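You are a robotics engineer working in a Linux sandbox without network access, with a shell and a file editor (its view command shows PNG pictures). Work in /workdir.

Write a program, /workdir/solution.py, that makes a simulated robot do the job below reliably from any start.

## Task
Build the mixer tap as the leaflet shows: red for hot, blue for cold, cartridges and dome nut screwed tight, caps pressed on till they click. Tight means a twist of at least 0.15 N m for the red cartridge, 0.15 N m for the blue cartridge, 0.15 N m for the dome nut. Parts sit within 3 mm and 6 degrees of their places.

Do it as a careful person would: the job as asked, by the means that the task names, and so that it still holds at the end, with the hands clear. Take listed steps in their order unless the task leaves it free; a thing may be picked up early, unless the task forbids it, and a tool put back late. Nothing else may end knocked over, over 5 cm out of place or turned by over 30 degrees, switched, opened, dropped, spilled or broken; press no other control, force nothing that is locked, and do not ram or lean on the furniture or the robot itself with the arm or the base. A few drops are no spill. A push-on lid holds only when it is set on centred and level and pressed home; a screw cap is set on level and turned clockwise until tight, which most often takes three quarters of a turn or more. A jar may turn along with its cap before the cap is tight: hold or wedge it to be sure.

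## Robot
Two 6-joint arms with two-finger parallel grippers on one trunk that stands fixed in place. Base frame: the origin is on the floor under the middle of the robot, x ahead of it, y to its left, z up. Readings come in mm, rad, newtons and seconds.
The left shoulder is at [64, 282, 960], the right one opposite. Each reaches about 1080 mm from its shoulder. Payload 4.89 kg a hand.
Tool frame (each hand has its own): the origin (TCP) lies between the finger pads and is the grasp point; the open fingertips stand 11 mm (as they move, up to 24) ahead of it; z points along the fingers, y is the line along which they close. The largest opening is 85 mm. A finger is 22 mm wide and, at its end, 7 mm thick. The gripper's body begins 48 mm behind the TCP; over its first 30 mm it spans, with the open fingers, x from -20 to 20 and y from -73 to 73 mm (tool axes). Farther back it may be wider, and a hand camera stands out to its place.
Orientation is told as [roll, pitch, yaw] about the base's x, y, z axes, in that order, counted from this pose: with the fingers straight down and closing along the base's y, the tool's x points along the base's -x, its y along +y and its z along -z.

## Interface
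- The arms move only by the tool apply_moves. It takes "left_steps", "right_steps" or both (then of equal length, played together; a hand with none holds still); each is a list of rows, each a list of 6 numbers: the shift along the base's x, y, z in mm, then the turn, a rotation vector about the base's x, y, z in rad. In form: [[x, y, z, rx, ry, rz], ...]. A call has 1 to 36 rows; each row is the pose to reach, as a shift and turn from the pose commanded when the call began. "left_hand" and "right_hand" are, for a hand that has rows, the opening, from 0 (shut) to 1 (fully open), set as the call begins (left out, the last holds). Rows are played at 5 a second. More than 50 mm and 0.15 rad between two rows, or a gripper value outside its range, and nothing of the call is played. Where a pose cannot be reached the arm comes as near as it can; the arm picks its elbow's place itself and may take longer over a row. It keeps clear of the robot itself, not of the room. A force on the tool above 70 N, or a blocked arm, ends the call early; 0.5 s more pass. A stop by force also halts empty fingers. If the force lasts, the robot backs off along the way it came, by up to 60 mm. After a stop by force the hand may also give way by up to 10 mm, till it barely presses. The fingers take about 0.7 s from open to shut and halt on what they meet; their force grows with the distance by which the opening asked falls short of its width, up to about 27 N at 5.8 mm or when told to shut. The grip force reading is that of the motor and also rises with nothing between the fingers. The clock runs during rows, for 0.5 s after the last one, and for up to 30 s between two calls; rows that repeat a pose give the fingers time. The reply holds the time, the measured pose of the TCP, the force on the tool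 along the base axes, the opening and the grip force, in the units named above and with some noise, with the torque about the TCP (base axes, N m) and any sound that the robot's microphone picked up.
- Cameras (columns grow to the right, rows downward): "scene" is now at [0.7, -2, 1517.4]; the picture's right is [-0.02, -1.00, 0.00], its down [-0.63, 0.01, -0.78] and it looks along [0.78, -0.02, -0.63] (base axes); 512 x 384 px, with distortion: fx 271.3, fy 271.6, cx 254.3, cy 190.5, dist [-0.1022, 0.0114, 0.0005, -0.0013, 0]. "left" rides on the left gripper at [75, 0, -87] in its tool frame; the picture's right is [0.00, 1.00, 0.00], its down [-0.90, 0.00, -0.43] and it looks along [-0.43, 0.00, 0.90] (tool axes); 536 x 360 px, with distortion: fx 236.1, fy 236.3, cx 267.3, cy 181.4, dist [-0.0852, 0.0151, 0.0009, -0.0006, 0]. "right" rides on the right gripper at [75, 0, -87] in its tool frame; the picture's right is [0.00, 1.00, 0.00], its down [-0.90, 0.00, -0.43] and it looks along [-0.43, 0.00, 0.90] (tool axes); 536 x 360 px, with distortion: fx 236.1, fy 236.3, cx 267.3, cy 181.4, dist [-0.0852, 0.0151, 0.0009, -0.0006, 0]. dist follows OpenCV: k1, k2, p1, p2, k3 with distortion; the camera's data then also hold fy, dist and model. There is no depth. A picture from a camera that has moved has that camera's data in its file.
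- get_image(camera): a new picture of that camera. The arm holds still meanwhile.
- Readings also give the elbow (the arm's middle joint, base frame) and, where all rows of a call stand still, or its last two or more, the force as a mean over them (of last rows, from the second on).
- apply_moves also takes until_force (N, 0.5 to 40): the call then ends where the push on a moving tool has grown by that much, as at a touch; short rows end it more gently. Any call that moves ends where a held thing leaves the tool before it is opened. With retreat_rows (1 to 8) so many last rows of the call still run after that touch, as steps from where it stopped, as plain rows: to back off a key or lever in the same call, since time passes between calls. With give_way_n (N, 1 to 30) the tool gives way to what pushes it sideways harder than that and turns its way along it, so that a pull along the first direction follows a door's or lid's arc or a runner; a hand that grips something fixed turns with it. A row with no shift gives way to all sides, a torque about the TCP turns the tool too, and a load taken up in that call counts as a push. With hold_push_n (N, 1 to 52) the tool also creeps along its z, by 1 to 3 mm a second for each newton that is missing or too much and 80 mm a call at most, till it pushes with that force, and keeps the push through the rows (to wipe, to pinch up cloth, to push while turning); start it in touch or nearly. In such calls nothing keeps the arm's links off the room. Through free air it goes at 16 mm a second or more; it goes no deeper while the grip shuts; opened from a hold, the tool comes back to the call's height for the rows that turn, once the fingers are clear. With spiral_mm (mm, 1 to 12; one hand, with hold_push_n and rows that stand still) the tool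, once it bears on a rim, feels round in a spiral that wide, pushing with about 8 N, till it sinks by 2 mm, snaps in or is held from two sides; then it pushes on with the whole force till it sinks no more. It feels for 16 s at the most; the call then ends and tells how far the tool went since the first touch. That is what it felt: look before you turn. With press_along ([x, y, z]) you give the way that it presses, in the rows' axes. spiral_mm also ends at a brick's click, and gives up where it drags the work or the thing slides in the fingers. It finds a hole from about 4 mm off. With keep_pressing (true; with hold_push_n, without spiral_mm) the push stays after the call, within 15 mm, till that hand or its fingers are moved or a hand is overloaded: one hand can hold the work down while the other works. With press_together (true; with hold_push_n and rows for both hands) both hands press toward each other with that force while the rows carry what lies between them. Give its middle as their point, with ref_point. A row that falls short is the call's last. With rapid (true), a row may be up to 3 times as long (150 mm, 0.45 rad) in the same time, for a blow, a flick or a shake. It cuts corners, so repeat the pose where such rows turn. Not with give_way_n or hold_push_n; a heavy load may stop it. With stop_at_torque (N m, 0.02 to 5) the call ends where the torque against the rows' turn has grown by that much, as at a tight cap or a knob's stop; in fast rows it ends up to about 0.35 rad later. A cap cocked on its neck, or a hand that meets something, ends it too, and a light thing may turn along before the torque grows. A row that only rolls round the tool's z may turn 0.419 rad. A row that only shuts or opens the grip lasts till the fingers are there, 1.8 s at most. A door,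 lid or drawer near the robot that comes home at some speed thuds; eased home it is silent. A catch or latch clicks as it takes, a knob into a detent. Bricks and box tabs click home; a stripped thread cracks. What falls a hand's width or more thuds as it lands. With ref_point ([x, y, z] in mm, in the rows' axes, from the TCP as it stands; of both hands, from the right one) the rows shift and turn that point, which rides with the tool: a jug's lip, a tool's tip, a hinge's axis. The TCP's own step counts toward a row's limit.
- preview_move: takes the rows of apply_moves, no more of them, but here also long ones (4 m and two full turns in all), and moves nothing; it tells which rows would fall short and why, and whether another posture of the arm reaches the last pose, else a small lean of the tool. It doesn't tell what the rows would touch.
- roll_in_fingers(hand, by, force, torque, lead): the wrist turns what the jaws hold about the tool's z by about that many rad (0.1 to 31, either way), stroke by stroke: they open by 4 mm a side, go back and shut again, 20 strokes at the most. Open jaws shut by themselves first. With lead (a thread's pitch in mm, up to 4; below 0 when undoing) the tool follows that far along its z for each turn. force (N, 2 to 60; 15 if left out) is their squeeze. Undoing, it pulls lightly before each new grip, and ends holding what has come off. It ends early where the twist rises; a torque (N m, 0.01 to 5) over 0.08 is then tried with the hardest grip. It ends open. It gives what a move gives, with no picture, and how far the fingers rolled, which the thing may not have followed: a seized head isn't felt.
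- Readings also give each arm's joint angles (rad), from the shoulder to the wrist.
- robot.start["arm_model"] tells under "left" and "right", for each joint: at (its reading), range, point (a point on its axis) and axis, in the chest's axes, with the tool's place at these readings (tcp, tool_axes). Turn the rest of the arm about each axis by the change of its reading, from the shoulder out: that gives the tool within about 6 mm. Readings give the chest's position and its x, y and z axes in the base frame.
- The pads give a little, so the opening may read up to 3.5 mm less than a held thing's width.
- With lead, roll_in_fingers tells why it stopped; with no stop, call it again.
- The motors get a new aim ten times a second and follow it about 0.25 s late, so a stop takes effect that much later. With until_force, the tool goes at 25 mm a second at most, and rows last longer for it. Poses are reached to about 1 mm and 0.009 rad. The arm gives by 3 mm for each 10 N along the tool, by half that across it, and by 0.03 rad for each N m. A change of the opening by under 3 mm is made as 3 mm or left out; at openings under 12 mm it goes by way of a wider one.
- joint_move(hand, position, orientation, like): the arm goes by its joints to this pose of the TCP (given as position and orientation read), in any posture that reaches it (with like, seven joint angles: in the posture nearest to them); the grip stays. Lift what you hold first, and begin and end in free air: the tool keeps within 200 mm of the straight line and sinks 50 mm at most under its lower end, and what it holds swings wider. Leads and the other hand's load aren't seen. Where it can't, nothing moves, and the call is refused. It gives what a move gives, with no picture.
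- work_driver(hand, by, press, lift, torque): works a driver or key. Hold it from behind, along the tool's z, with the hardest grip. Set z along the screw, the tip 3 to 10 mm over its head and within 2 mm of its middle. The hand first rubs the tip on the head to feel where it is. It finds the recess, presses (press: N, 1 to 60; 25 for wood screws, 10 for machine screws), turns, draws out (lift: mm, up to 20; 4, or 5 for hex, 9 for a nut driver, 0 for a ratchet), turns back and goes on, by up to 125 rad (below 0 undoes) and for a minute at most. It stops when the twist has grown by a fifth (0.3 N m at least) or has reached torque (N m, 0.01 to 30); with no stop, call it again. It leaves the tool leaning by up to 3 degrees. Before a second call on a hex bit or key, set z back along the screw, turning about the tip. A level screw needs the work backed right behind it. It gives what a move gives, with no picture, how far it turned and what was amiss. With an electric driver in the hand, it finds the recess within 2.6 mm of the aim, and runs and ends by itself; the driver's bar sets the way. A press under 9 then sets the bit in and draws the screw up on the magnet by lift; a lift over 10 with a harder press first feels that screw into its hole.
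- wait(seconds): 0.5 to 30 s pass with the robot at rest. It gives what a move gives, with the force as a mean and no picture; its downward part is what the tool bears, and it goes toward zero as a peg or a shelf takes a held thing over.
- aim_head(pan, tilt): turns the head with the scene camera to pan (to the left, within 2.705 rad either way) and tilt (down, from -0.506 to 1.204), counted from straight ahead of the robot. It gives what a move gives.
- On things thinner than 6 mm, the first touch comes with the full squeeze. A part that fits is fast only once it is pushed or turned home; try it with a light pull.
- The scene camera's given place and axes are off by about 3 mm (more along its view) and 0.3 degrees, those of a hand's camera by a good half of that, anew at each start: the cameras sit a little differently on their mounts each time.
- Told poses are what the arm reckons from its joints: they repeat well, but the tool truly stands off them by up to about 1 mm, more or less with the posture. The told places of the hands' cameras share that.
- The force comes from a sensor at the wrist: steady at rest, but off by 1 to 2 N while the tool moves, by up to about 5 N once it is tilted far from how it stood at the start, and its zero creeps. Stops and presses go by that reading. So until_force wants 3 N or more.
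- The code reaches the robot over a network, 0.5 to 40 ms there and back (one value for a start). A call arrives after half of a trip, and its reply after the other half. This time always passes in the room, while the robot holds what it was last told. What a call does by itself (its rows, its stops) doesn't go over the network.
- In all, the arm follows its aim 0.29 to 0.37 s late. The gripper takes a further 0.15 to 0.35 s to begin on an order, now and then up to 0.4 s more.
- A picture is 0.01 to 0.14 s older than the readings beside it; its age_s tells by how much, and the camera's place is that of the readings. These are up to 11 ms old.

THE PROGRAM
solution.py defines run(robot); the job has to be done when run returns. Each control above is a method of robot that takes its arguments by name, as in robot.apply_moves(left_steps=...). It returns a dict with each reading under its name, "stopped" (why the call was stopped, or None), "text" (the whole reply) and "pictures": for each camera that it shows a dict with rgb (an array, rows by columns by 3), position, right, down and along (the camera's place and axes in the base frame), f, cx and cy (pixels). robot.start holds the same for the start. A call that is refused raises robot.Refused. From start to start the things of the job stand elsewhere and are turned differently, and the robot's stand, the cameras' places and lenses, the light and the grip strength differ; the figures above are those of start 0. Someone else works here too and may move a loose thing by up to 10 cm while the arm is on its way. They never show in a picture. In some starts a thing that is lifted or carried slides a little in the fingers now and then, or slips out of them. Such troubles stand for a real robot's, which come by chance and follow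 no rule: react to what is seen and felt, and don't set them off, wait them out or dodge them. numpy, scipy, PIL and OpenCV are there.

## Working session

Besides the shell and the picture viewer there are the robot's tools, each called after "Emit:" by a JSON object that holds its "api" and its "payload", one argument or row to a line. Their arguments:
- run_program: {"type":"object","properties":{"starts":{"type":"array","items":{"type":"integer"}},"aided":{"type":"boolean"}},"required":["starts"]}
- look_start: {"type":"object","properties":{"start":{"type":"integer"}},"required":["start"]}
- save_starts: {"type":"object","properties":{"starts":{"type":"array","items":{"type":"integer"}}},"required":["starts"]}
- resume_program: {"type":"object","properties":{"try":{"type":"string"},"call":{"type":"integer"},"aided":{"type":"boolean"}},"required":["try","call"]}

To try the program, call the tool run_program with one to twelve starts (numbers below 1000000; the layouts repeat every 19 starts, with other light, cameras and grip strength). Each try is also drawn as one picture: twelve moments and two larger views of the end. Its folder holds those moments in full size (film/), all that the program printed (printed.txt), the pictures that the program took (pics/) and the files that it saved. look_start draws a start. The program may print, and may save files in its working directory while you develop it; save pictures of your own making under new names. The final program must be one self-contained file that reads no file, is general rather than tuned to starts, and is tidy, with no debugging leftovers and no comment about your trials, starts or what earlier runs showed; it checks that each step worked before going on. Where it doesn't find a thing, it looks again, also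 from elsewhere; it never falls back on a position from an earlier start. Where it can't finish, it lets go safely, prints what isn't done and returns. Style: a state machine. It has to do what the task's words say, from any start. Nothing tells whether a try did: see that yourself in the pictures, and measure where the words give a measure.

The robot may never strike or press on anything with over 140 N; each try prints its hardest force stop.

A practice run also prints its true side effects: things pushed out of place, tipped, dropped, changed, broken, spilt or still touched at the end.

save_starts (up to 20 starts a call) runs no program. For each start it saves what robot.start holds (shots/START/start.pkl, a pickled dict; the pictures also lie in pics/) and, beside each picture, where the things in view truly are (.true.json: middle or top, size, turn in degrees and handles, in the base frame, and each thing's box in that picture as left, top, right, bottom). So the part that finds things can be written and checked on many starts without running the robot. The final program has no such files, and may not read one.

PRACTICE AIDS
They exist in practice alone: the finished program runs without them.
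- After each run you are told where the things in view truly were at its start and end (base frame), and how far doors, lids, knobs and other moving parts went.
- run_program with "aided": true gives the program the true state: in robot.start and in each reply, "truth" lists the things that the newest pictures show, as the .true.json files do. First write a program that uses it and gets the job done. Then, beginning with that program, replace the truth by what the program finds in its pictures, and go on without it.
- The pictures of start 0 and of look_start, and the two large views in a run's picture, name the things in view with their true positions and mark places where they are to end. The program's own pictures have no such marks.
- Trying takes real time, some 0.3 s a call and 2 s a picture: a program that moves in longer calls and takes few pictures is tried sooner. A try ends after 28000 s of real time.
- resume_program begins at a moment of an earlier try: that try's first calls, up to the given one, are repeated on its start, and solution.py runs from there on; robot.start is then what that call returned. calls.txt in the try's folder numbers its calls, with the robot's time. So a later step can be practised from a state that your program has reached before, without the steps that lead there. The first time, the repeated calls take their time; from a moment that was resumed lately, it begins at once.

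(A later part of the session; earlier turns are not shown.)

```bash
cd /workdir; cat src/a_model.py src/b_arm.py
```

```text
"""Assembles a mixer tap with two arms.

Lengths are in mm and angles in rad. x and y are those of the base frame; heights count from the worktop.
"""
import math
from collections import namedtuple
from contextlib import suppress
from dataclasses import dataclass, replace
from enum import Enum, auto
from functools import cache
from itertools import islice, product

import cv2
import numpy as np
from scipy import ndimage
from scipy.optimize import least_squares
from scipy.spatial.transform import Rotation

# ---------------------------------------------------------------- the tap

TRAY_FLOOR, TRAY_RIM, RIM_WIDTH = 4.0, 12.0, 4.0
TRAY_LENGTH, TRAY_DEPTH = 250.0, 205.0
LEAFLET_FOOT, LEAFLET_DOUBT = 116.0, 10.0    # the leaflet stands so far behind the trays' middle, or this much more
LEAFLET_LEAN = 0.55
PLATE_TOP = 12.0
PLATE_LENGTH, PLATE_DEPTH, PLATE_MIDDLE = 210.0, 150.0, 34.5
DOT_HEIGHT = 12.4
DOT_SIZE = 22.0
DOT_TO_AXIS = 53.1
HOT, POST, COLD = -75.0, 0.0, 75.0
THREAD_LEAD = 1.5 / (2 * math.pi)
TUBE_RADIUS, TUBE_SLOPE = 8.5, 0.52


@dataclass(frozen=True, eq=False)
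class Kind:
    """A sort of part. Its heights count from its foot."""
    name: str
    width: float            # between the fingers
    grip: float             # height of the fingertips
    columns: tuple          # the room it takes, as (offset along its heading, radius, top)
    gauge: tuple            # when it is home, fingers that open this wide meet something at this height
    rest: float = TRAY_FLOOR
    stand: tuple = ()       # the columns of what it rests on in its tray
    slack: float = 16.0     # by how much the fingers open wider to come round it
    faces: int = 0          # ways round in which it can be gripped; 0 for any
    squeeze: float = 0.0    # the opening asked for to hold it
    short: float = 0.0      # how far above its seat the hand stops, to let go, screw or press
    thin: bool = False
    threaded: bool = False

    @property
    def height(self):
        return max(top for offset, _, top in self.columns if offset == 0)

    @property
    def opening(self):
        return self.width + self.slack


SEAL = Kind("rubber seal", 19, 2.5, ((0, 10, 8),), (0, 16), squeeze=16, short=13.5, thin=True)
RED_CARTRIDGE = Kind("red cartridge", 26, 10.0, ((0, 15, 19), (0, 11, 29), (0, 4, 65)), (14, 29),
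                     stand=((0, 15, 6),), faces=6, short=4, threaded=True)
BLUE_CARTRIDGE = replace(RED_CARTRIDGE, name="blue cartridge")
COVER = Kind("chrome cover", 44, 8.0, ((0, 22, 28),), (15, 28))
HANDLE = Kind("tap handle", 46, 5.0, ((0, 23, 22),), (15, 22), faces=8)
RED_CAP = Kind("red handle cap", 19, 3.5, ((0, 10, 13),), (0, 13), short=1.5, thin=True)
BLUE_CAP = replace(RED_CAP, name="blue handle cap")
RING = Kind("glide ring", 35, -1.0, ((0, 18, 5),), (26, 5), rest=12, stand=((0, 14, 3),), short=1, thin=True)
SPOUT = Kind("swivel spout", 35, 27.0, ((0, 18, 36), *((d, 10, min(70, 15 + d / 2)) for d in range(25, 150, 12))),
             (26, 36), stand=((0, 10, 32), (85, 12, 38)), slack=10, faces=2)
NUT = Kind("dome nut", 33, 4.0, ((0, 17, 22),), (0, 22), short=10, threaded=True)
CAPS = (RED_CAP, BLUE_CAP)

# One step of the leaflet: where along the body the part goes, and its foot's height at first touch and when home.
Step = namedtuple("Step", "kind place mouth seat")
LEAFLET = (
    Step(SEAL, HOT, 50, 34), Step(SEAL, COLD, 50, 34),
    Step(RED_CARTRIDGE, HOT, 50, 43.5), Step(BLUE_CARTRIDGE, COLD, 50, 43.5),
    Step(COVER, HOT, 108, 50), Step(COVER, COLD, 108, 50),
    Step(HANDLE, HOT, 108, 78), Step(HANDLE, COLD, 108, 78),
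    Step(RED_CAP, HOT, 108, 101), Step(BLUE_CAP, COLD, 108, 101),
    Step(RING, POST, 105, 46), Step(SPOUT, POST, 105, 51), Step(RING, POST, 105, 87),
    Step(NUT, POST, 105, 92),
)
BODY_COLUMNS = ((HOT, 25, 50), (COLD, 25, 50), (-40, 18, 30), (40, 18, 30),
                (POST, 18, 46), (POST, 10, 92), (POST, 4, 105))

# ---------------------------------------------------------------- geometry

UP = np.array([0.0, 0.0, 1.0])


def wrap(angle, period=2 * math.pi):
    return (angle + period / 2) % period - period / 2


def heading(angle):
    return np.array([math.cos(angle), math.sin(angle), 0.0])


def at_height(point, height):
    return np.array([point[0], point[1], height], float)


def apart(a, b):
    return math.hypot(a[0] - b[0], a[1] - b[1])


@dataclass(eq=False)
class Part:
    kind: Kind
    foot: np.ndarray
    yaw: float = 0.0
    score: float = 0.0

    def columns(self, shape=None):
        return [(*(self.foot + offset * heading(self.yaw))[:2], radius, self.foot[2] + top)
                for offset, radius, top in (self.kind.columns if shape is None else shape)]


class Slab(namedtuple("Slab", "at yaw length depth")):
    """A tray or the body's plate; at is the middle of the face that things rest on."""

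    def inset(self, points):
        """How far inside the outline some points lie."""
        return np.minimum(self.length / 2 - abs((points - self.at) @ heading(self.yaw)),
                          self.depth / 2 - abs((points - self.at) @ heading(self.yaw + math.pi / 2)))

    def outline(self, inset):
        along = (self.length / 2 - inset) * heading(self.yaw)
        across = (self.depth / 2 - inset) * heading(self.yaw + math.pi / 2)
        shares = np.linspace(-1, 1, 60)[:, None]
        return at_height(self.at, TRAY_RIM) + np.vstack([side * one + shares * other for side in (-1, 1)
                                                         for one, other in ((along, across), (across, along))])


class Body(namedtuple("Body", "x y yaw")):
    """The middle post's place, and the way from the hot side to the cold side."""

    def point(self, along, height, front=0.0):
        return at_height(self, height) + along * heading(self.yaw) + front * heading(self.front)

    @property
    def front(self):
        return self.yaw - math.pi / 2

    @property
    def plate(self):
        return Slab(self.point(POST, PLATE_TOP, PLATE_MIDDLE), self.yaw, PLATE_LENGTH, PLATE_DEPTH)

    def dots(self):
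        return np.array([self.point(side, DOT_HEIGHT, DOT_TO_AXIS) for side in (HOT, COLD)])

    def columns(self):
        return [(*self.point(along, 0)[:2], radius, top) for along, radius, top in BODY_COLUMNS]


class Room(namedtuple("Room", "columns plate trays back")):
    """What is in the hand's way: upright columns (x, y, radius, top), the plate, the trays and the leaflet at back."""

    def only(self, keep):
        return self._replace(columns=[column for column in self.columns if keep(column)])

    def gap(self, points):
        """The least gap between some points and the columns."""
        x, y, radius, top = np.reshape(self.columns, (-1, 4)).T
        beside = np.hypot(points[:, :1] - x, points[:, 1:2] - y) - radius
        return np.maximum(beside, points[:, 2:] - top).min(initial=math.inf)

    def ground(self, points, margin=0.0):
        """The height of the ground under some points, with its raised edges widened by a margin."""
        heights = np.where(self.plate.inset(points) > -margin, PLATE_TOP, 0.0)
        for tray in self.trays:
            inset = tray.inset(points)
            levels = np.select([inset > RIM_WIDTH + margin, inset > -margin], [TRAY_FLOOR, TRAY_RIM])
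            heights = np.maximum(heights, levels)
        return heights

    def skyline(self, points):
        """The height of the ground or of what stands on it, under some points."""
        heights = self.ground(points)
        for x, y, radius, top in self.columns:
            heights = np.maximum(heights, top * (np.hypot(points[..., 0] - x, points[..., 1] - y) < radius))
        return heights

    def holds(self, points, margin):
        """Whether some points lie on the stretch of worktop that the job takes up, and this far from the leaflet."""
        sides = [slab.at[1] for slab in (self.plate, *self.trays)]
        front = self.back - LEAFLET_FOOT - TRAY_DEPTH / 2 - 25
        return ((points[..., 0] > front) & (points[..., 0] < self.back + LEAFLET_DOUBT - margin)
                & (abs(points[..., 1] - (max(sides) + min(sides)) / 2) < (np.ptp(sides) + TRAY_LENGTH) / 2))

    def admits(self, points):
        return (points[:, 2] > np.maximum(self.ground(points, 2.0), (points[:, 0] - self.back) / LEAFLET_LEAN)).all()


class Pose(namedtuple("Pose", "at yaw tilt")):
    """A tool pose. The fingers close along a level line and lean by tilt towards the heading yaw."""

    @property
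    def axes(self):
        c, s, ct, st = math.cos(self.yaw), math.sin(self.yaw), math.cos(self.tilt), math.sin(self.tilt)
        return np.array([[-c * ct, -s, c * st], [-s * ct, c, s * st], [-st, 0.0, -ct]])

    def carries(self, points):
        """Where points, given in the tool's axes, are."""
        return self.at + points @ self.axes.T

    def raised(self, by):
        return self._replace(at=self.at + by * UP)

    def level_with(self, height):
        return self._replace(at=at_height(self.at, height))


def holding(foot, hold, yaw, tilt):
    """The pose that brings the point hold, given in the tool's axes, to foot."""
    return Pose(foot - Pose(None, yaw, tilt).axes @ hold, yaw, tilt)

# ---------------------------------------------------------------- the hand's shape


FINGER_HALF_WIDTH = 11.0
CAMERA_AT = np.array([75.0, 0.0, -87.0])
CAMERA_AXES = np.array([[0.0, 1.0, 0.0], [-0.903, 0.0, -0.43], [-0.43, 0.0, 0.903]]).T


def tip_length(opening):
    """How far the fingertips stand ahead of the TCP."""
    return math.sqrt(57.15 ** 2 - (opening / 2 - 4.9) ** 2) - 33.0


def tip_edge(opening, tilt):
    """The middle of the fingertips' lowest edge, in the tool's axes."""
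    return np.array([FINGER_HALF_WIDTH * np.sign(tilt), 0.0, tip_length(opening)])


def finger_points(opening):
    inner, tip = opening / 2, tip_length(opening)
    knuckle = max(inner + 30, 62)
    outline = ((11, inner, 0), (11, inner + 7, 0), (11, inner + 7, 10), (11, inner + 7, 20), (11, inner + 8, 30),
               (15, inner + 18, 40), (18, inner + 30, 50), (20, (inner + 30 + knuckle) / 2, 62), (20, knuckle, 75))
    return np.array([(across * x, side * y, tip - back) for x, y, back in outline
                     for side in (-1, 1) for across in (-1, -0.5, 0, 0.5, 1)])


def hand_points(opening):
    """Points on the outside of the fingers, the gripper's body, the wrist and the camera, in the tool's axes."""
    palm = [(x, y, -48) for x in (-20, 0, 20) for y in range(-40, 41, 10)]
    wrist = [radius * heading(a) - back * UP for a in np.arange(0, 2 * math.pi, 0.4)
             for radius, back in ((40, 78), (42, 110), (45, 150), (50, 190), (60, 240))]
    camera = [CAMERA_AT + (x, y, z) for x in (-20, -10, 0, 10, 20) for y in (-20, -10, 0, 10, 20) for z in (16, -20)]
    return np.vstack([finger_points(opening), palm, wrist, camera])


@cache
def closing_points(width, slack):
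    """Points of the hand as it comes round a part, and of the fingers when they have closed on it."""
    return np.vstack([hand_points(width + slack), finger_points(width)])


def hand_pieces(opening):
    """Convex pieces that cover the hand in its own camera's picture."""
    inner, tip = opening / 2 - 1, tip_length(opening) + 1
    finger = ((inner, tip), (inner + 9, tip), (inner + 15, tip - 32), (inner, tip - 32))
    link = ((inner, tip - 30), (inner + 25, tip - 32), (56, -58), (max(inner - 10, 0), -58))
    palm = ((0, -52), (40, -52), (40, -70), (0, -70))
    return [np.array([(x, side * y, z) for y, z in outline for x in (-12, 12)])
            for outline in (finger, link, palm) for side in (-1, 1)]


def nominal_hold(kind, tilt, raised=math.inf):
    """Where a part's foot, raised so far above the ground, lies in the tool's axes when it is well gripped."""
    lean = math.sin(tilt)
    across = (0.0 if kind is SPOUT else 14.0 if kind.thin else -6.0) * lean
    corner = max(kind.grip - 3.0 * abs(lean), 0.7 - raised)
    under_tips = kind.grip if kind is SPOUT else corner + FINGER_HALF_WIDTH * abs(lean) - across * lean
    return np.array([across, 0.0, tip_length(kind.width)]) - under_tips * Pose(None, 0.0, tilt).axes[2]

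# ---------------------------------------------------------------- moving an arm


ROLL_LIMIT = 2.95
SPARE_REACH = 5.0
HAND_LENGTH = 242.0
LEFT_REST = np.array([450.0, 420.0, 260.0])
USUAL_WORKTOP = 860.0
STILL = np.zeros(6)


class Trouble(Exception):
    """Something kept a state from doing its work."""


class Slipped(Trouble):
    """What the fingers held has left them."""


class Arm:
    def __init__(self, robot, side):
        self.robot, self.side = robot, side
        self.sign = 1.0 if side == "left" else -1.0
        self.reading = robot.start
        self.worktop = USUAL_WORKTOP
        self.mount, self.gains = np.zeros(6), np.ones(3)
        self.calibrated = self.parked = self.snapped = False
        self.aim_at, self.aim_axes, self.samples = self.position, self.axes, 0

    def set_worktop(self, height):
        self.aim_at = self.aim_at + (self.worktop - height) * UP
        self.worktop = height

    @property
    def position(self):
        return np.array(self.reading[self.side + "_position"], float) - self.worktop * UP

    @property
    def axes(self):
        return Rotation.from_euler("xyz", self.reading[self.side + "_orientation"]).as_matrix() * (-1, 1, -1)

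    @property
    def pose(self):
        axes = self.axes
        return Pose(self.position, math.atan2(-axes[0, 1], axes[1, 1]), math.atan2(-axes[2, 0], -axes[2, 2]))

    @property
    def opening(self):
        return self.reading[self.side + "_grip_width"]

    @property
    def force(self):
        return np.array(self.reading[self.side + "_ft_force"], float)

    def twist_about(self, point):
        """The torque on the tool about the upright line through a point."""
        return self.reading[self.side + "_wrist_torque"][2] + np.cross(self.position - point, self.force)[2] / 1000

    def posture(self, pose):
        """The reach to spare, the wrist's roll and the arm's bearing at a pose."""
        axes = pose.axes
        x, y, z = pose.at - HAND_LENGTH * axes[:, 2] - (60.0, 420.0 * self.sign, 960.0 - self.worktop)
        bearing = math.atan2(y, x) + math.asin(134.0 * self.sign / max(math.hypot(x, y), 140.0))
        c, s = math.cos(bearing), math.sin(bearing)
        link = np.array([-axes[2, 2] * c, -axes[2, 2] * s, axes[0, 2] * c + axes[1, 2] * s])
        link /= math.sqrt(link @ link)
        spare = 816.5 - math.hypot((x - 100 * link[0]) * c + (y - 100 * link[1]) * s, z - 100 * link[2])
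        return spare, math.atan2(-link @ axes[:, 1], -link @ axes[:, 0]), bearing

    def reaches(self, pose):
        """Whether a pose lies within reach, with the wrist clear of where the other hand rests."""
        spare, roll, _ = self.posture(pose)
        return (spare >= SPARE_REACH and abs(roll) <= ROLL_LIMIT
                and apart(pose.at - HAND_LENGTH * pose.axes[:, 2], LEFT_REST * (1, -self.sign, 1)) > 140)

    def unwound(self, pose):
        """The pose's yaw, counted so that the way between two such yaws stays within the wrist's range."""
        _, roll, bearing = self.posture(pose)
        return bearing + roll + wrap(pose.yaw - bearing - roll)

    def drawn_in(self, pose):
        """The pose, brought nearer to the shoulder as far as the reach demands."""
        for _ in range(4):
            spare, _, bearing = self.posture(pose)
            if spare < SPARE_REACH - 1:
                pose = pose._replace(at=pose.at + (spare - SPARE_REACH + 1) * heading(bearing))
        return pose

    def play(self, rows, opening=None, **options):
        """Plays rows, and tells whether they were stopped."""
        if opening is not None:
            options[self.side + "_hand"] = min(opening / 85.0, 1.0)
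        self.reading = self.robot.apply_moves(**{self.side + "_steps": [list(map(float, r)) for r in rows]}, **options)
        self.parked = False
        self.snapped = self.snapped or "snap" in self.reading["text"]
        stopped, fell_short = self.reading["stopped"] or "", "out of reach" in self.reading["text"]
        if stopped or fell_short or "hold_push_n" in options:
            self.aim_at, self.aim_axes, self.samples = self.position, self.axes, 0
        else:
            self.aim_at = self.aim_at + rows[-1][:3]
            self.aim_axes = Rotation.from_rotvec(rows[-1][3:]).as_matrix() @ self.aim_axes
        if "left the tool" in stopped:
            raise Slipped("it slipped out of the fingers")
        if fell_short:
            raise Trouble(f"the {self.side} hand can't get there")
        return bool(stopped)

    def settle(self):
        """Takes a reading in free air into the belief of where the present command puts the tool."""
        self.samples = min(self.samples + 1, 5)
        self.aim_at = self.aim_at + (self.position - self.aim_at) / self.samples
        error = Rotation.from_matrix(self.axes @ self.aim_axes.T).as_rotvec()
        self.aim_axes = Rotation.from_rotvec(error / self.samples).as_matrix() @ self.aim_axes

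    def follow(self, path, stride=45.0, turn=0.14, **options):
        """Goes along a finely drawn path of poses, and tells whether it was stopped."""
        places = np.array([pose.at for pose in path])
        axes = np.array([pose.axes for pose in path])
        done = 0
        while done < len(path):
            turns = Rotation.from_matrix(axes[done:] @ self.aim_axes.T).as_rotvec()
            shifts = np.hstack([places[done:] - self.aim_at, turns])
            rows, last = [], STILL
            for row, ahead in zip(shifts, [*shifts[1:], None]):
                done += 1
                if (ahead is None or np.linalg.norm((ahead - last)[:3]) > stride
                        or np.linalg.norm((ahead - last)[3:]) > turn):
                    rows.append(row)
                    last = row
                    if len(rows) == 35 or np.linalg.norm(row[3:]) > 2.9:
                        break
            if self.play(rows + rows[-1:] * (done == len(path)), **options):
                return True
        return False

    def go(self, *goals, **options):
        """Goes straight from goal to goal, and tells whether it was stopped."""
        path, start = [], self.pose._replace(at=self.aim_at)
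        for goal in goals:
            yaws = self.unwound(start), self.unwound(goal)
            count = int(np.linalg.norm(goal.at - start.at) * 4 / options.get("stride", 12)
                        + 40 * (abs(yaws[1] - yaws[0]) + abs(goal.tilt - start.tilt))) + 1
            path += [self.drawn_in(Pose(start.at + share * (goal.at - start.at), yaws[0] + share * (yaws[1] - yaws[0]),
                                        start.tilt + share * (goal.tilt - start.tilt)))
                     for share in np.arange(1, count + 1) / count]
            start = goal
        return self.follow(path, **options)

    def travel(self, *goals, **options):
        """Goes through what should be free air."""
        for _ in range(2):
            if self.go(*goals, **options):
                break
            self.settle()
            if np.linalg.norm(self.position - self.drawn_in(goals[-1]).at) < 4:
                return
            goals, self.samples = goals[-1:], 0
            self.settle()
        raise Trouble(f"the {self.side} hand did not get where it was sent")

    def feel(self, goal, stride, force):
        """Goes gently to a goal, and tells whether it met something on the way."""
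        return self.go(goal, stride=stride, until_force=force)

    def feel_round(self):
        """Bears down and feels in a small spiral for the way in."""
        free = self.force[2]
        self.play([STILL] * 4, hold_push_n=10, spiral_mm=4, press_along=[0, 0, -1])
        if self.force[2] - free > 3:
            self.play([np.r_[0.5 * (self.force[2] - free) * UP, 0, 0, 0]])
            self.aim_at = self.position

    def set_fingers(self, opening):
        """Opens or shuts the fingers. A soft part may be reported as lost while they close on it."""
        for rows in (1, 4, 4):
            with suppress(Slipped):
                return self.play([STILL] * rows, opening)

    def park(self):
        if not self.parked:
            rest = Pose(LEFT_REST * (1, self.sign, 1), 0.0, 0.0)
            self.travel(self.pose.level_with(max(self.position[2], 190.0)), rest)
            self.parked = True

    def look(self):
        return View(self.robot.get_image(camera=self.side)["pictures"][self.side], self.worktop, self.mount, self.gains)
```

```bash
cd /workdir; cat src/c_see.py src/d_plan.py
```

```text
# ---------------------------------------------------------------- seeing


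def lens_pixels(lens, points):
    """Where points, given in a camera's axes, fall in its picture."""
    depth = np.maximum(points[..., 2], 1.0)
    x, y = np.clip(points[..., 0] / depth, -1.9, 1.9), np.clip(points[..., 1] / depth, -1.9, 1.9)
    k1, k2, p1, p2, k3 = lens["dist"]
    r2 = x * x + y * y
    gain = 1 + r2 * (k1 + r2 * (k2 + r2 * k3))
    return np.stack([lens["f"] * (x * gain + 2 * p1 * x * y + p2 * (r2 + 2 * x * x)) + lens["cx"],
                     lens["fy"] * (y * gain + p1 * (r2 + 2 * y * y) + 2 * p2 * x * y) + lens["cy"]], -1)


def sampled(picture, pixels, outside):
    """A picture's values at a table of pixels."""
    return cv2.remap(picture, *np.moveaxis(np.float32(pixels), -1, 0), cv2.INTER_LINEAR, borderValue=(outside,) * 4)


class View:
    """A picture, with its camera's place corrected by mount (a shift in mm, a turn in mrad), its colours by gains."""

    def __init__(self, picture, worktop, mount=np.zeros(6), gains=np.ones(3)):
        self.picture = picture
        self.rgb = np.float32(picture["rgb"] * gains)
        axes = np.array([picture["right"], picture["down"], picture["along"]], float).T
        self.eye = np.array(picture["position"], float) - worktop * UP + axes @ mount[:3]
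        self.axes = axes @ Rotation.from_rotvec(mount[3:] * 1e-3).as_matrix()

    def project(self, points):
        return lens_pixels(self.picture, (points - self.eye) @ self.axes)

    def colours(self, points):
        """The colours seen at a table of points; not a number outside the picture."""
        return sampled(self.rgb, self.project(points), np.nan)


def level_grid(centre, half, step):
    ticks = np.arange(-half, half + step / 2, step)
    return np.stack([*np.meshgrid(ticks, ticks, indexing="ij"), np.zeros((len(ticks), len(ticks)))], -1) + centre


def peaks(score, size, least, most):
    """The indices of a table's highest local maxima, best first."""
    found = np.argwhere((score == ndimage.maximum_filter(score, size)) & (score > least))
    return [tuple(index) for index in sorted(found, key=lambda index: -score[tuple(index)])[:most]]


def redness(rgb):
    return (rgb[..., 0] - rgb[..., 1:].max(-1)) / (rgb.sum(-1) + 20)


def blueness(rgb):
    return (rgb[..., 2] - rgb[..., :2].max(-1)) / (rgb.sum(-1) + 20)


def greenness(rgb):
    return (rgb[..., 1] - rgb[..., 0]) / (rgb.sum(-1) + 20)


BENCH_MIDDLE = np.array([750.0, 0.0, 0.0])
BENCH_HALF = 700.0
PLATE_TINT = np.array([0.93, 1.0, 1.05])


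def plate_colours(view, body):
    """The colours on the bare middle of the plate."""
    spots = [[body.point(along, PLATE_TOP, front) for along in range(-40, 41, 8)] for front in (55, 65, 75, 85)]
    return view.colours(np.array(spots)).reshape(-1, 3)


def colour_gains(views, body):
    """The gains that take a camera's colour cast out of its pictures of the plate."""
    plate = np.nanmedian(np.vstack([plate_colours(view, body) for view in views]), axis=0)
    return PLATE_TINT * plate[1] / plate


def find_body(view):
    """Roughly finds the body by the red and the blue dot on its plain, dark plate."""
    grid = level_grid(at_height(BENCH_MIDDLE, DOT_HEIGHT), BENCH_HALF, 2.0)
    rgb = np.nan_to_num(view.colours(grid))
    tints = [ndimage.gaussian_filter(tint(rgb), 2.5) for tint in (redness, blueness)]
    best, best_score = None, 0.0
    for red in peaks(tints[0], 11, 0.05, 25):
        for blue in peaks(tints[1], 11, 0.05, 12):
            span = grid[blue] - grid[red]
            misfit = abs(np.linalg.norm(span) - (COLD - HOT))
            if misfit > 15:
                continue
            yaw = math.atan2(span[1], span[0])
            body = Body(*(grid[red] + span / 2 + DOT_TO_AXIS * heading(yaw + math.pi / 2))[:2], yaw)
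            plate = plate_colours(view, body)
            grey = plate.sum(1) + 20
            plain = np.median(np.ptp(plate, axis=1) / grey) + np.median(np.abs(grey / np.median(grey) - 1))
            score = min(tints[0][red], tints[1][blue], 0.15) + 0.15 - plain - 0.004 * misfit
            if score > best_score and np.median(grey) < 330:
                best, best_score = body, score
    return best


def dot_pixel(view, guess, tint):
    """The middle of one of the plate's dots in a picture; None unless it is seen whole."""
    centre = guess
    for half in (26, 16, 16):
        grid = level_grid(centre, half, 0.25)
        rgb = view.colours(grid)
        shade = np.nan_to_num(tint(rgb))
        core = shade > 0.6 * np.percentile(shade, 95)
        labels, count = ndimage.label(core)
        if not count or np.percentile(shade, 95) < 0.08:
            return None
        core = labels == 1 + np.argmax(np.bincount(labels.ravel())[1:])
        centre = grid[core].mean(0)
    radius = np.linalg.norm(grid - centre, axis=-1)
    if np.isnan(rgb[radius < 15]).any():
        return None
    plate, paint = np.median(rgb[(radius > 13) & (radius < 15)], axis=0), np.median(rgb[radius < 8], axis=0)
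    chroma = paint - plate - (paint - plate) @ plate / (plate @ plate) * plate
    share = np.nan_to_num((rgb - plate) @ chroma / (chroma @ chroma))
    weight = np.clip(2 * share - 0.5, 0, 1) * (radius < 14)
    centre = (grid * weight[..., None]).sum((0, 1)) / weight.sum()
    spread = np.linalg.eigvalsh(np.cov((grid - centre)[..., :2].reshape(-1, 2).T, aweights=weight.ravel()))
    sizes = 4 * np.sqrt(spread)
    return view.project(centre) if abs(sizes.mean() - DOT_SIZE) < 3 and np.ptp(sizes) < 1.0 else None


def dot_pixels(view, body):
    """Both dots in a picture, looked for where the body is believed to be and then everywhere."""
    for search in (False, True):
        guess = find_body(view) if search else body
        if guess is not None:
            pixels = [dot_pixel(view, dot, tint) for dot, tint in zip(guess.dots(), (redness, blueness))]
            if all(pixel is not None for pixel in pixels):
                return np.array(pixels)
    return None


def body_in_place(view, body):
    """Whether a dot is seen where it is believed to be, and none elsewhere."""
    pixels = [dot_pixel(view, dot, tint) for dot, tint in zip(body.dots(), (redness, blueness))]
    errors = [np.linalg.norm(pixel - view.project(dot)) for pixel, dot in zip(pixels, body.dots()) if pixel is not None]
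    return max(errors, default=math.inf) < 1.2


def fit_body(view, pixels, body):
    """The body's pose that explains its dots in one picture."""
    def misfit(x):
        return np.r_[(view.project(Body(*x[:3]).dots() + x[3] * UP) - pixels).ravel(), 0.1 * x[3]]
    fit = least_squares(misfit, np.r_[body, 0.0], x_scale=(1, 1, 0.01, 1))
    return Body(*fit.x[:3]) if np.abs(fit.fun).max() < 0.8 else None


def fit_mount(shots, body, worktop, worktop_doubt):
    """A hand camera's mount, the body's pose and the worktop's height from several pictures of the dots."""
    def misfit(x):
        seen = [View(picture, x[9], x[:6]).project(Body(*x[6:9]).dots()) - pixels for picture, pixels in shots]
        return np.r_[np.ravel(seen), 0.15 * x[:6] / (1.5, 1.5, 2.5, 4, 4, 4), 0.15 * (x[9] - worktop) / worktop_doubt]
    fit = least_squares(misfit, np.r_[np.zeros(6), body, worktop], x_scale="jac")
    return fit.x[:6], Body(*fit.x[6:9]), fit.x[9], np.abs(fit.fun).max()


def find_trays(view):
    """Roughly finds the green and the blue-green tray."""
    grid = level_grid(at_height(BENCH_MIDDLE, TRAY_FLOOR), BENCH_HALF, 5.0)
    rgb = np.nan_to_num(view.colours(grid))
    green = greenness(rgb) > 0.08
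    labels, count = ndimage.label(ndimage.binary_opening(ndimage.binary_fill_holes(green), iterations=2))
    patches = [grid[labels == label + 1] for label in range(count)]
    return [Slab(at_height((patch.min(0) + patch.max(0)) / 2, TRAY_FLOOR), math.pi / 2, TRAY_LENGTH, TRAY_DEPTH)
            for patch in patches if len(patch) > 500 and patch[:, 0].min() < 900]


def fit_tray(view, tray):
    """The tray's pose, near a guess, at which its rim best parts green from the worktop."""
    for half, step in ((24, 3), (3, 0.5)):
        shifts, best = level_grid(np.zeros(3), half, step).reshape(-1, 1, 3), (-math.inf, tray)
        for yaw in tray.yaw + np.arange(-half, half + 0.1, step) / 200:
            turned = tray._replace(yaw=yaw)
            inner, outer = (np.clip(greenness(view.colours(turned.outline(inset) + shifts)), 0, 0.08)
                            for inset in (step + 1, -step - 1))
            scores = np.nansum(inner - outer, axis=1)
            if scores.max() > best[0]:
                best = scores.max(), turned._replace(at=tray.at + shifts[scores.argmax(), 0])
        tray = best[1]
    return tray

# ---------------------------------------------------------------- choosing poses


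TILTS = np.radians([0] + [sign * size for size in (5, 10, 14, 18, 22, 26, 30, 35) for sign in (1, -1)])
ANY_YAW = np.radians(np.arange(-180, 180, 10))
LEAST_GAP = 3.0
# The slants and distances from which the hand's camera takes a close look, best first.
LOOKOUTS = ((0.7, 175), (0.7, 220), (0.5, 190), (0.25, 200), (0.5, 260), (0.25, 270), (0.0, 250))

# A way to take a part, whose foot then lies at hold in the tool's axes, and the pose that sets it down.
Grasp = namedtuple("Grasp", "cost arm part hold pose placing for_tap", defaults=(None,) * 6)
Strokes = namedtuple("Strokes", "cost arm tilt first last")


def grip_yaws(kind, yaw):
    if not kind.faces:
        return ANY_YAW
    across_flats = 0.0 if kind is HANDLE else math.pi / 2
    return yaw + across_flats + 2 * math.pi * np.arange(kind.faces) / kind.faces


def pose_cost(arm, pose, points, room, rise):
    """How awkward it is to come down to a pose from rise above it; infinite where that can't be done."""
    if not (arm.reaches(pose) and arm.reaches(pose.raised(rise))):
        return math.inf
    points = pose.carries(points)
    gap = room.gap(points)
    if gap < LEAST_GAP or not room.admits(points):
        return math.inf
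    return 0.6 * max(0.0, 12.0 - gap) + 0.7 * abs(arm.posture(pose)[1])


def best_pose(arm, opening, foot, hold, yaws, tilt, room, rise):
    """The cost and the pose of the handiest of some ways to hold a part at foot."""
    points = hand_points(opening)
    poses = [holding(foot, hold, yaw, tilt) for yaw in yaws]
    return min(((pose_cost(arm, pose, points, room, rise), pose) for pose in poses), key=lambda pair: pair[0])


def touching_pose(arm, spot, opening, yaws, room):
    """The most upright pose that brings the fingertips to a spot."""
    rise = max(120 - spot[2], 20)
    for tilt in TILTS:
        cost, pose = best_pose(arm, opening + 16, spot + UP, tip_edge(opening, tilt), yaws, tilt, room, rise)
        if cost < math.inf:
            return pose.raised(-1)
    raise Trouble(f"the {arm.side} hand can't reach there")


def placing_yaws(kind, body, turned):
    """The tool's yaws at which a part, held turned by so much from the tool, sits the right way round."""
    if kind is SPOUT:
        return [body.front - turned]
    return grip_yaws(kind, body.yaw - turned) if kind is HANDLE else ANY_YAW


def plan_grasp(arms, part, body, target, room, clear):
    """The best way to take a part so that the same grip can bring it to target."""
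    kind, best = part.kind, Grasp(math.inf, None, part)
    around = room.only(lambda column: apart(column, target) > 5)
    yaws = grip_yaws(kind, part.yaw)
    for tilt in TILTS:
        hold = nominal_hold(kind, tilt, part.foot[2] - room.ground(part.foot[None])[0])
        for arm in arms:
            for choice in (yaws[:, None] if kind is SPOUT else [yaws]):
                cost = 30 * abs(tilt)
                if cost < best.cost:
                    taking, pose = best_pose(arm, kind.opening, part.foot, hold, choice, tilt, room, 80.0)
                    turned = part.yaw - pose.yaw
                    bringing, placing = best_pose(arm, kind.opening, target, hold, placing_yaws(kind, body, turned),
                                                  tilt, around, clear - target[2])
                    if cost + taking + bringing < best.cost:
                        best = Grasp(cost + taking + bringing, arm, part, hold, pose, placing, True)
    return best


def stroke_end(arm, kind, foot, hold, yaw, tilt, room, way):
    """How far round, one way or the other, the hand can swing about a part from a yaw."""
    points = hand_points(kind.opening)
    while True:
        pose = holding(foot, hold, yaw + 0.05 * way, tilt)
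        if pose_cost(arm, pose, points, room, 10.0) == math.inf:
            return yaw
        yaw = pose.yaw


def plan_strokes(arms, holder, kind, foot, room):
    """The arm, tilt and range of yaws with which a part is screwed home in few strokes."""
    best = Strokes(math.inf, None, 0.0, 0.0, 0.0)
    for tilt in TILTS[TILTS >= 0]:
        hold = nominal_hold(kind, tilt)
        for arm in arms:
            cost, pose = best_pose(arm, kind.opening, foot, hold, ANY_YAW, tilt, room, 25.0)
            if cost < math.inf:
                first, last = (stroke_end(arm, kind, foot, hold, arm.unwound(pose), tilt, room, way) for way in (1, -1))
                if first - last > math.pi / 3:
                    cost = kind.short / THREAD_LEAD / (first - last - 0.5) + 40 * tilt + 4 * (arm is not holder)
                    best = min(best, Strokes(cost, arm, tilt, first, last), key=lambda strokes: strokes.cost)
    return best


def sees_dots(pose, body, riding, room):
    """Whether neither the hand, its load nor the tap would hide the plate's dots from the hand's camera."""
    rims = np.array([dot + 15 * heading(a) for dot in body.dots() for a in np.arange(0, 6.2, 0.5)])
    eye = pose.at + pose.axes @ CAMERA_AT
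    rays = (rims - eye) @ pose.axes @ CAMERA_AXES
    slopes = rays[:, :2] / rays[:, 2:]
    if np.abs(slopes[:, 0]).max() > 0.95 or slopes[:, 1].min() < -0.68 or slopes[:, 1].max() > 0.3:
        return False
    near = (riding - CAMERA_AT) @ CAMERA_AXES
    near = near[near[:, 2] > 20]
    if np.linalg.norm(slopes[:, None] - near[:, :2] / near[:, 2:], axis=-1).min() < 0.08:
        return False
    line = (rims + np.linspace(0, 0.6, 25)[:, None, None] * (eye - rims)).reshape(-1, 3)
    return room.gap(line) > 0


def dot_lookouts(arm, near, body, riding, room, swings):
    """Poses from which the hand's camera sees both dots, those most like near first. None lies far behind the tap."""
    ticks = np.arange(-160, 161, 20)
    shifts = sorted(((dx, dy, swing) for dx in ticks for dy in ticks for swing in swings),
                    key=lambda shift: math.hypot(*shift[:2]) + 120 * abs(shift[2]))
    for dx, dy, swing in shifts:
        pose = Pose(near.at + (dx, dy, 0), near.yaw + swing, near.tilt)
        farthest = max(pose.at[0], (pose.at + pose.axes @ CAMERA_AT)[0])
        if (farthest < body.x + 120 and arm.reaches(pose) and sees_dots(pose, body, riding, room)
                and room.admits(pose.carries(riding) + (25, 0, 0))):
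            yield pose


def overhead(arm, point, height, swing=0.0):
    """A pose from which the hand's camera has a clear look down on a point."""
    yaw = arm.posture(Pose(at_height(point, height), 0.0, 0.0))[2] - 0.16 * arm.sign + swing
    return Pose(at_height(point, height) + (0 if swing else 30) * heading(yaw), yaw, 0.0)


def plumb_lookout(arm, eye, room):
    """A pose that brings the hand's camera to eye with a clear look straight down; None where there is none."""
    options = (best_pose(arm, 0, eye, CAMERA_AT, ANY_YAW, tilt, room, 0.0) for tilt in np.radians((0, -5, -10, -14)))
    return next((pose for cost, pose in options if cost < math.inf), None)


def close_lookouts(arm, point, room):
    """Poses all round a point from which the hand's camera sees it, as near and slanting as there is room for."""
    bearing, points = arm.posture(Pose(point, 0.0, 0.0))[2], hand_points(0)
    taller = room.only(lambda column: column[3] > point[2] and apart(column, point) > column[2])
    for side in bearing + np.linspace(-2.5, 2.5, 6):
        for (slant, distance), yaw in product(LOOKOUTS, (side, side - 0.3, side + 0.3)):
            sight = distance * (math.cos(slant) * UP - math.sin(slant) * heading(yaw))
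            pose = holding(point + sight, CAMERA_AT, yaw, slant - 0.25)
            if (room.gap(pose.carries(points)) > 15 and pose_cost(arm, pose, points, room, 170 - pose.at[2]) < math.inf
                    and taller.gap(point + np.linspace(0.15, 1, 40)[:, None] * sight) > 6):
                yield pose
                break
```

```bash
cd /workdir; cat src/e_parts.py
```

```text
# ---------------------------------------------------------------- finding parts


ROUND, FAR_HALF, FAR, NEAR = (0.0, math.pi), (0.0, math.pi / 2), (0.0, 1.4), (math.pi, 1.4)
ZOOM = 3
SIGHT = 230.0

# An edge that a part shows: a level circle or polygon, or only its arc on the far or the near side. From the ends of
# a far arc the edge may run down the part's flanks.
Rim = namedtuple("Rim", "radius height arc sides flanks", defaults=(ROUND, 0, 0))
# How a part looks: its edges, circles on it with a test of their colour, and the least edge score of a match.
Looks = namedtuple("Looks", "rims paints least")


def lift(rgb, ground):
    return np.log((rgb.sum(-1) + 20) / (ground.sum(-1) + 20))


def is_red(rgb, ground):
    return redness(rgb) > 0.16


def is_blue(rgb, ground):
    return blueness(rgb) > 0.08


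def is_grey(rgb, ground, tint=0.11):
    return (np.ptp(rgb, axis=-1) < tint * (rgb.sum(-1) + 20)) & (greenness(rgb) < 0.055)


def is_greyish(rgb, ground):
    return is_grey(rgb, ground, 0.18)


def is_mirror(rgb, ground):
    return is_grey(rgb, ground) & (lift(rgb, ground) > 0.0) & (np.ptp(lift(rgb, ground), axis=-1)[:, None] > 0.3)


def is_shaded(rgb, ground):
    return lift(rgb, ground) < 0.1


def is_black(rgb, ground):
    return is_grey(rgb, ground) & (lift(rgb, ground) < -0.2)


def is_white(rgb, ground):
    return is_grey(rgb, ground) & (lift(rgb, ground) > 0.3)


def is_cream(rgb, ground):
    return (np.abs(blueness(rgb) + 0.062) < 0.032) & (np.abs(redness(rgb) - 0.015) < 0.025) & (lift(rgb, ground) > 0.15)


CARTRIDGE_RIMS = (Rim(4.0, 64.0, FAR_HALF, flanks=30), Rim(10.7, 27.5, FAR_HALF, flanks=7), Rim(10.5, 19.0, NEAR),
                  Rim(13.0, 10.5, NEAR, 6))
HANDLE_RIMS = (Rim(4.7, 22.2), Rim(20.3, 20.7, FAR, 8), Rim(22.4, 10.7, NEAR, 8))
CAP_RIMS = (Rim(9.7, 10.8), Rim(9.3, 0.0, NEAR))

# Where two kinds match at one place, the earlier one is taken.
LOOKS = {
    RED_CARTRIDGE: Looks(CARTRIDGE_RIMS, {Rim(8, 28): is_red}, 0.25),
    BLUE_CARTRIDGE: Looks(CARTRIDGE_RIMS, {Rim(8, 28): is_blue}, 0.25),
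    HANDLE: Looks(HANDLE_RIMS, {Rim(12, 21): is_cream}, 0.42),
    RING: Looks((Rim(17.9, 4.7, FAR), Rim(17.6, -0.3, NEAR), Rim(10.6, 5.0)), {Rim(14, 5): is_white}, 0.42),
    COVER: Looks((Rim(5.2, 28.0), Rim(19.8, 26.5)), {Rim(12, 27): is_grey}, 0.42),
    SPOUT: Looks((Rim(17.6, 36.0), Rim(11.8, 36.0)), {Rim(14.5, 36): is_greyish}, 0.24),
    RED_CAP: Looks(CAP_RIMS, {Rim(5, 12): is_red}, 0.32),
    BLUE_CAP: Looks(CAP_RIMS, {Rim(5, 12): is_blue}, 0.32),
    SEAL: Looks((Rim(4.3, 8.3), Rim(9.3, 7.3, FAR), Rim(9.5, 1.7, NEAR)), {Rim(7, 8): is_black}, 0.36),
    NUT: Looks((Rim(12.8, 17.7, FAR), Rim(14.3, 14.8)), {Rim(7, 20): is_mirror, Rim(16, 6, NEAR): is_shaded}, 0.24),
}


def face_height(kind):
    return next(iter(LOOKS[kind].paints)).height


def rim_points(rim, feet, yaws, eye, count):
    """Points along a rim for each of some feet and yaws."""
    middle, half = rim.arc
    away = np.arctan2(feet[:, 1] - eye[1], feet[:, 0] - eye[0])[:, None]
    shares = np.linspace(-1, 1, int(count * half / math.pi), endpoint=rim.arc != ROUND) * (2 if rim.flanks else 1)
    angles, heights = away + middle + half * shares.clip(-1, 1), rim.height - rim.flanks * (abs(shares) - 1).clip(0)
    radii = rim.radius / (np.cos(wrap(angles - np.reshape(yaws, (-1, 1)), 2 * math.pi / rim.sides)) if rim.sides else 1)
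    return feet[:, None] + np.stack([radii * np.cos(angles), radii * np.sin(angles), 0 * angles + heights], -1)


def tube_lines(foot, yaws, eye):
    """The two outlines of the spout's arm for each of some yaws."""
    offsets = np.linspace(35, 110, 16)[:, None]
    ways = np.array([heading(yaw) for yaw in yaws])[:, None] + TUBE_SLOPE * UP
    axis = foot + UP + offsets * ways
    across = np.cross(axis - eye, ways)
    across *= TUBE_RADIUS / np.linalg.norm(across, axis=-1, keepdims=True)
    return [axis + across, axis - across]


class Finder:
    """Matches the parts' edges and paints against a hand camera's picture, leaving out the hand and some columns."""

    def __init__(self, view, opening, columns=()):
        self.view = view
        self.bright = 1.9 * np.percentile(view.rgb.sum(-1), 35)
        tone = np.log(cv2.resize(view.rgb, None, fx=ZOOM, fy=ZOOM, interpolation=cv2.INTER_CUBIC).clip(0) + 15)
        tone = cv2.GaussianBlur(tone, (0, 0), 0.75 * ZOOM)
        dx, dy = (cv2.Sobel(tone, -1, *order, scale=ZOOM / 8) for order in ((1, 0), (0, 1)))
        free = np.ones(tone.shape[:2], np.float32)
        hidden = [lens_pixels(view.picture, (piece - CAMERA_AT) @ CAMERA_AXES) for piece in hand_pieces(opening)]
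        hidden += [view.project(np.array([(x, y, z) + radius * heading(a) for a in np.arange(0, 6.2, 0.4)
                                          for z in (TRAY_FLOOR, top)])) for x, y, radius, top in columns]
        for corners in hidden:
            cv2.fillConvexPoly(free, cv2.convexHull(np.int32(corners * ZOOM + 1)), 0)
        free[[0, -1]], free[:, [0, -1]] = 0, 0
        self.slopes = np.dstack([(dx * dx).mean(-1), (dx * dy).mean(-1), (dy * dy).mean(-1), free]) * free[..., None]

    def at(self, pixels):
        column, row = np.moveaxis((pixels * ZOOM + ZOOM / 2).astype(int), -1, 0)
        return self.slopes[row.clip(0, self.slopes.shape[0] - 1), column.clip(0, self.slopes.shape[1] - 1)]

    def shows(self, points):
        return self.at(self.view.project(points))[..., 3] > 0

    def agreement(self, pixels, tangents, faint=0.1):
        """How well the picture's edges follow the tangents at rows of pixels: near 0 for chance, and 1 at best."""
        xx, xy, yy, free = np.moveaxis(self.at(pixels), -1, 0)
        tx, ty = np.moveaxis(tangents, -1, 0)
        along = np.abs(xx * tx * tx + 2 * xy * tx * ty + yy * ty * ty) / (tx * tx + ty * ty + 1e-9)
        along, across = np.sqrt(along), np.sqrt(np.abs(xx + yy - along))
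        return ((across - along) / (across + along + faint)).mean(-1) / np.maximum(free.mean(-1), 0.6)

    def edge_score(self, lines):
        scores = [self.agreement(pixels, np.gradient(pixels, axis=-2)) for pixels in map(self.view.project, lines)]
        return 0.7 * np.mean(scores, axis=0) + 0.3 * np.min(scores, axis=0)

    def score(self, kind, feet, yaws=None, count=48):
        """The edge score of a part at each of some feet; without yaws its polygons count as circles."""
        rims = [rim._replace(radius=rim.radius * 1.04, sides=0) if rim.sides and yaws is None else rim
                for rim in LOOKS[kind].rims]
        return self.edge_score([rim_points(rim, feet, yaws, self.view.eye, count) for rim in rims])

    def colours(self, rim, feet):
        pixels = self.view.project(rim_points(rim, feet, 0.0, self.view.eye, round(12 * math.pi / rim.arc[1])))
        column, row = np.moveaxis((pixels + 0.5).astype(int), -1, 0)
        height, width, _ = self.view.rgb.shape
        return self.view.rgb[row.clip(0, height - 1), column.clip(0, width - 1)].astype(float)

    def ground(self, kind, feet):
        return self.colours(Rim(kind.width / 2 + 9, 0), feet)

    def painted(self, kind, feet, share):
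        """Whether a part at each of some feet would have its colours, and no white appliance under it."""
        ground = np.median(self.ground(kind, feet), axis=1, keepdims=True)
        shares = [test(self.colours(rim, feet), ground).mean(-1) for rim, test in LOOKS[kind].paints.items()]
        return (np.min(shares, axis=0) > share) & ~(is_grey(ground, None) & (ground.sum(-1) > self.bright))[:, 0]

    def best_yaw(self, kind, foot):
        """The yaw that fits a part at foot best, and its score."""
        if kind is SPOUT:
            yaws = np.radians(np.arange(0, 360, 0.5))
            scores = self.edge_score(tube_lines(foot, yaws, self.view.eye))
        else:
            yaws = np.radians(np.arange(0, 360 / kind.faces))
            scores = self.score(kind, np.tile(foot, (len(yaws), 1)), yaws, 96)
        return yaws[np.argmax(scores)], scores.max()

    def refine(self, kind, foot, reach):
        """The best match for a part within reach of foot."""
        yaw = None
        for half, step in ((reach, 1.0), (1.2, 0.2)):
            feet = level_grid(foot, half, step).reshape(-1, 3)
            scores = self.score(kind, feet, yaw)
            foot = feet[np.argmax(scores)]
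            yaw = self.best_yaw(kind, foot)[0] if kind.faces else 0.0
        return Part(kind, foot, yaw, scores.max())

    def matches(self, kind, centre, half, least, share=0.6):
        """The matches for a kind of part around centre, best first."""
        grid = level_grid(centre, half, 2.0)
        feet, scores = grid.reshape(-1, 3), np.zeros(grid.shape[:2])
        tried = np.flatnonzero(self.shows(feet + face_height(kind) * UP))
        tried = tried[self.painted(kind, feet[tried], share)]
        scores.flat[tried] = self.score(kind, feet[tried], count=24)
        found = [self.refine(kind, grid[index], 2.0) for index in peaks(scores, 7, 0.5 * least, 12)]
        found = [part for part in found if part.score > least and self.painted(kind, part.foot[None], share)[0]]
        return sorted(found, key=lambda part: -part.score)

    def grounded(self, part, body):
        """The match, moved along the line of sight to the height of what it stands on."""
        kind, feet = part.kind, part.foot[None]
        if body.plate.inset(part.foot) > 0:
            height = PLATE_TOP
        elif np.mean(greenness(self.ground(kind, feet)) > 0.03) > 0.3:
            on_stand = kind is RING and np.median(greenness(self.colours(Rim(4, 5), feet))) < 0.03
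            height = kind.rest if on_stand else TRAY_FLOOR
        else:
            height = 0.0
        if height == part.foot[2]:
            return part
        sight = part.foot + face_height(kind) * UP - self.view.eye
        return self.refine(kind, part.foot + sight * (height - part.foot[2]) / sight[2], 2.0)

    def parts(self, body):
        """All loose parts in sight."""
        found = []
        for kind, looks in LOOKS.items():
            for part in self.matches(kind, at_height(self.view.eye, kind.rest), SIGHT, looks.least):
                part = self.grounded(part, body)
                taken = body.columns() + [column for other in found for column in other.columns()]
                painted_on = kind in CAPS and min(apart(part.foot, dot) for dot in body.dots()) < 8
                armless = kind is SPOUT and self.best_yaw(kind, part.foot)[1] < looks.least
                occupied = any(apart(part.foot, column) < column[2] + kind.width / 4 for column in taken)
                part.score -= 0.0 if self.would_show(part) else 0.1
                if part.score > looks.least and not (painted_on or armless or occupied):
                    found.append(part)
        return found

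    def would_show(self, part):
        """Whether a part's place lies in plain sight."""
        outline = [part.foot + 0.8 * part.kind.width * heading(a) + height * UP
                   for a in np.arange(0, 6.2, 0.5) for height in (0, face_height(part.kind))]
        return apart(part.foot, self.view.eye) < 0.7 * SIGHT and self.shows(np.array(outline)).all()

    def find_again(self, part, reach):
        """The match for a known part near its place, or None."""
        kind, least = part.kind, 0.7 * LOOKS[part.kind].least
        for seen in self.matches(kind, part.foot, reach, least, 0.3):
            if kind is SPOUT and self.best_yaw(kind, seen.foot)[1] < LOOKS[kind].least:
                seen.yaw = part.yaw
            return seen
        return None

    def handle_yaw(self, foot):
        """The yaw of a handle that is seen from straight above, by its outline."""
        feet, outline = level_grid(foot, 2.0, 0.4).reshape(-1, 3), HANDLE_RIMS[-1]._replace(arc=ROUND)
        return max(np.radians(np.arange(0, 360 / HANDLE.faces, 0.5)),
                   key=lambda yaw: self.edge_score([rim_points(outline, feet, yaw, self.view.eye, 128)]).max())

    def sees_seal(self, foot):
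        """Whether a valve's bore shows rubber rather than brass."""
        return np.median(blueness(self.colours(Rim(7, 8, FAR), foot[None]))) > -0.17
```

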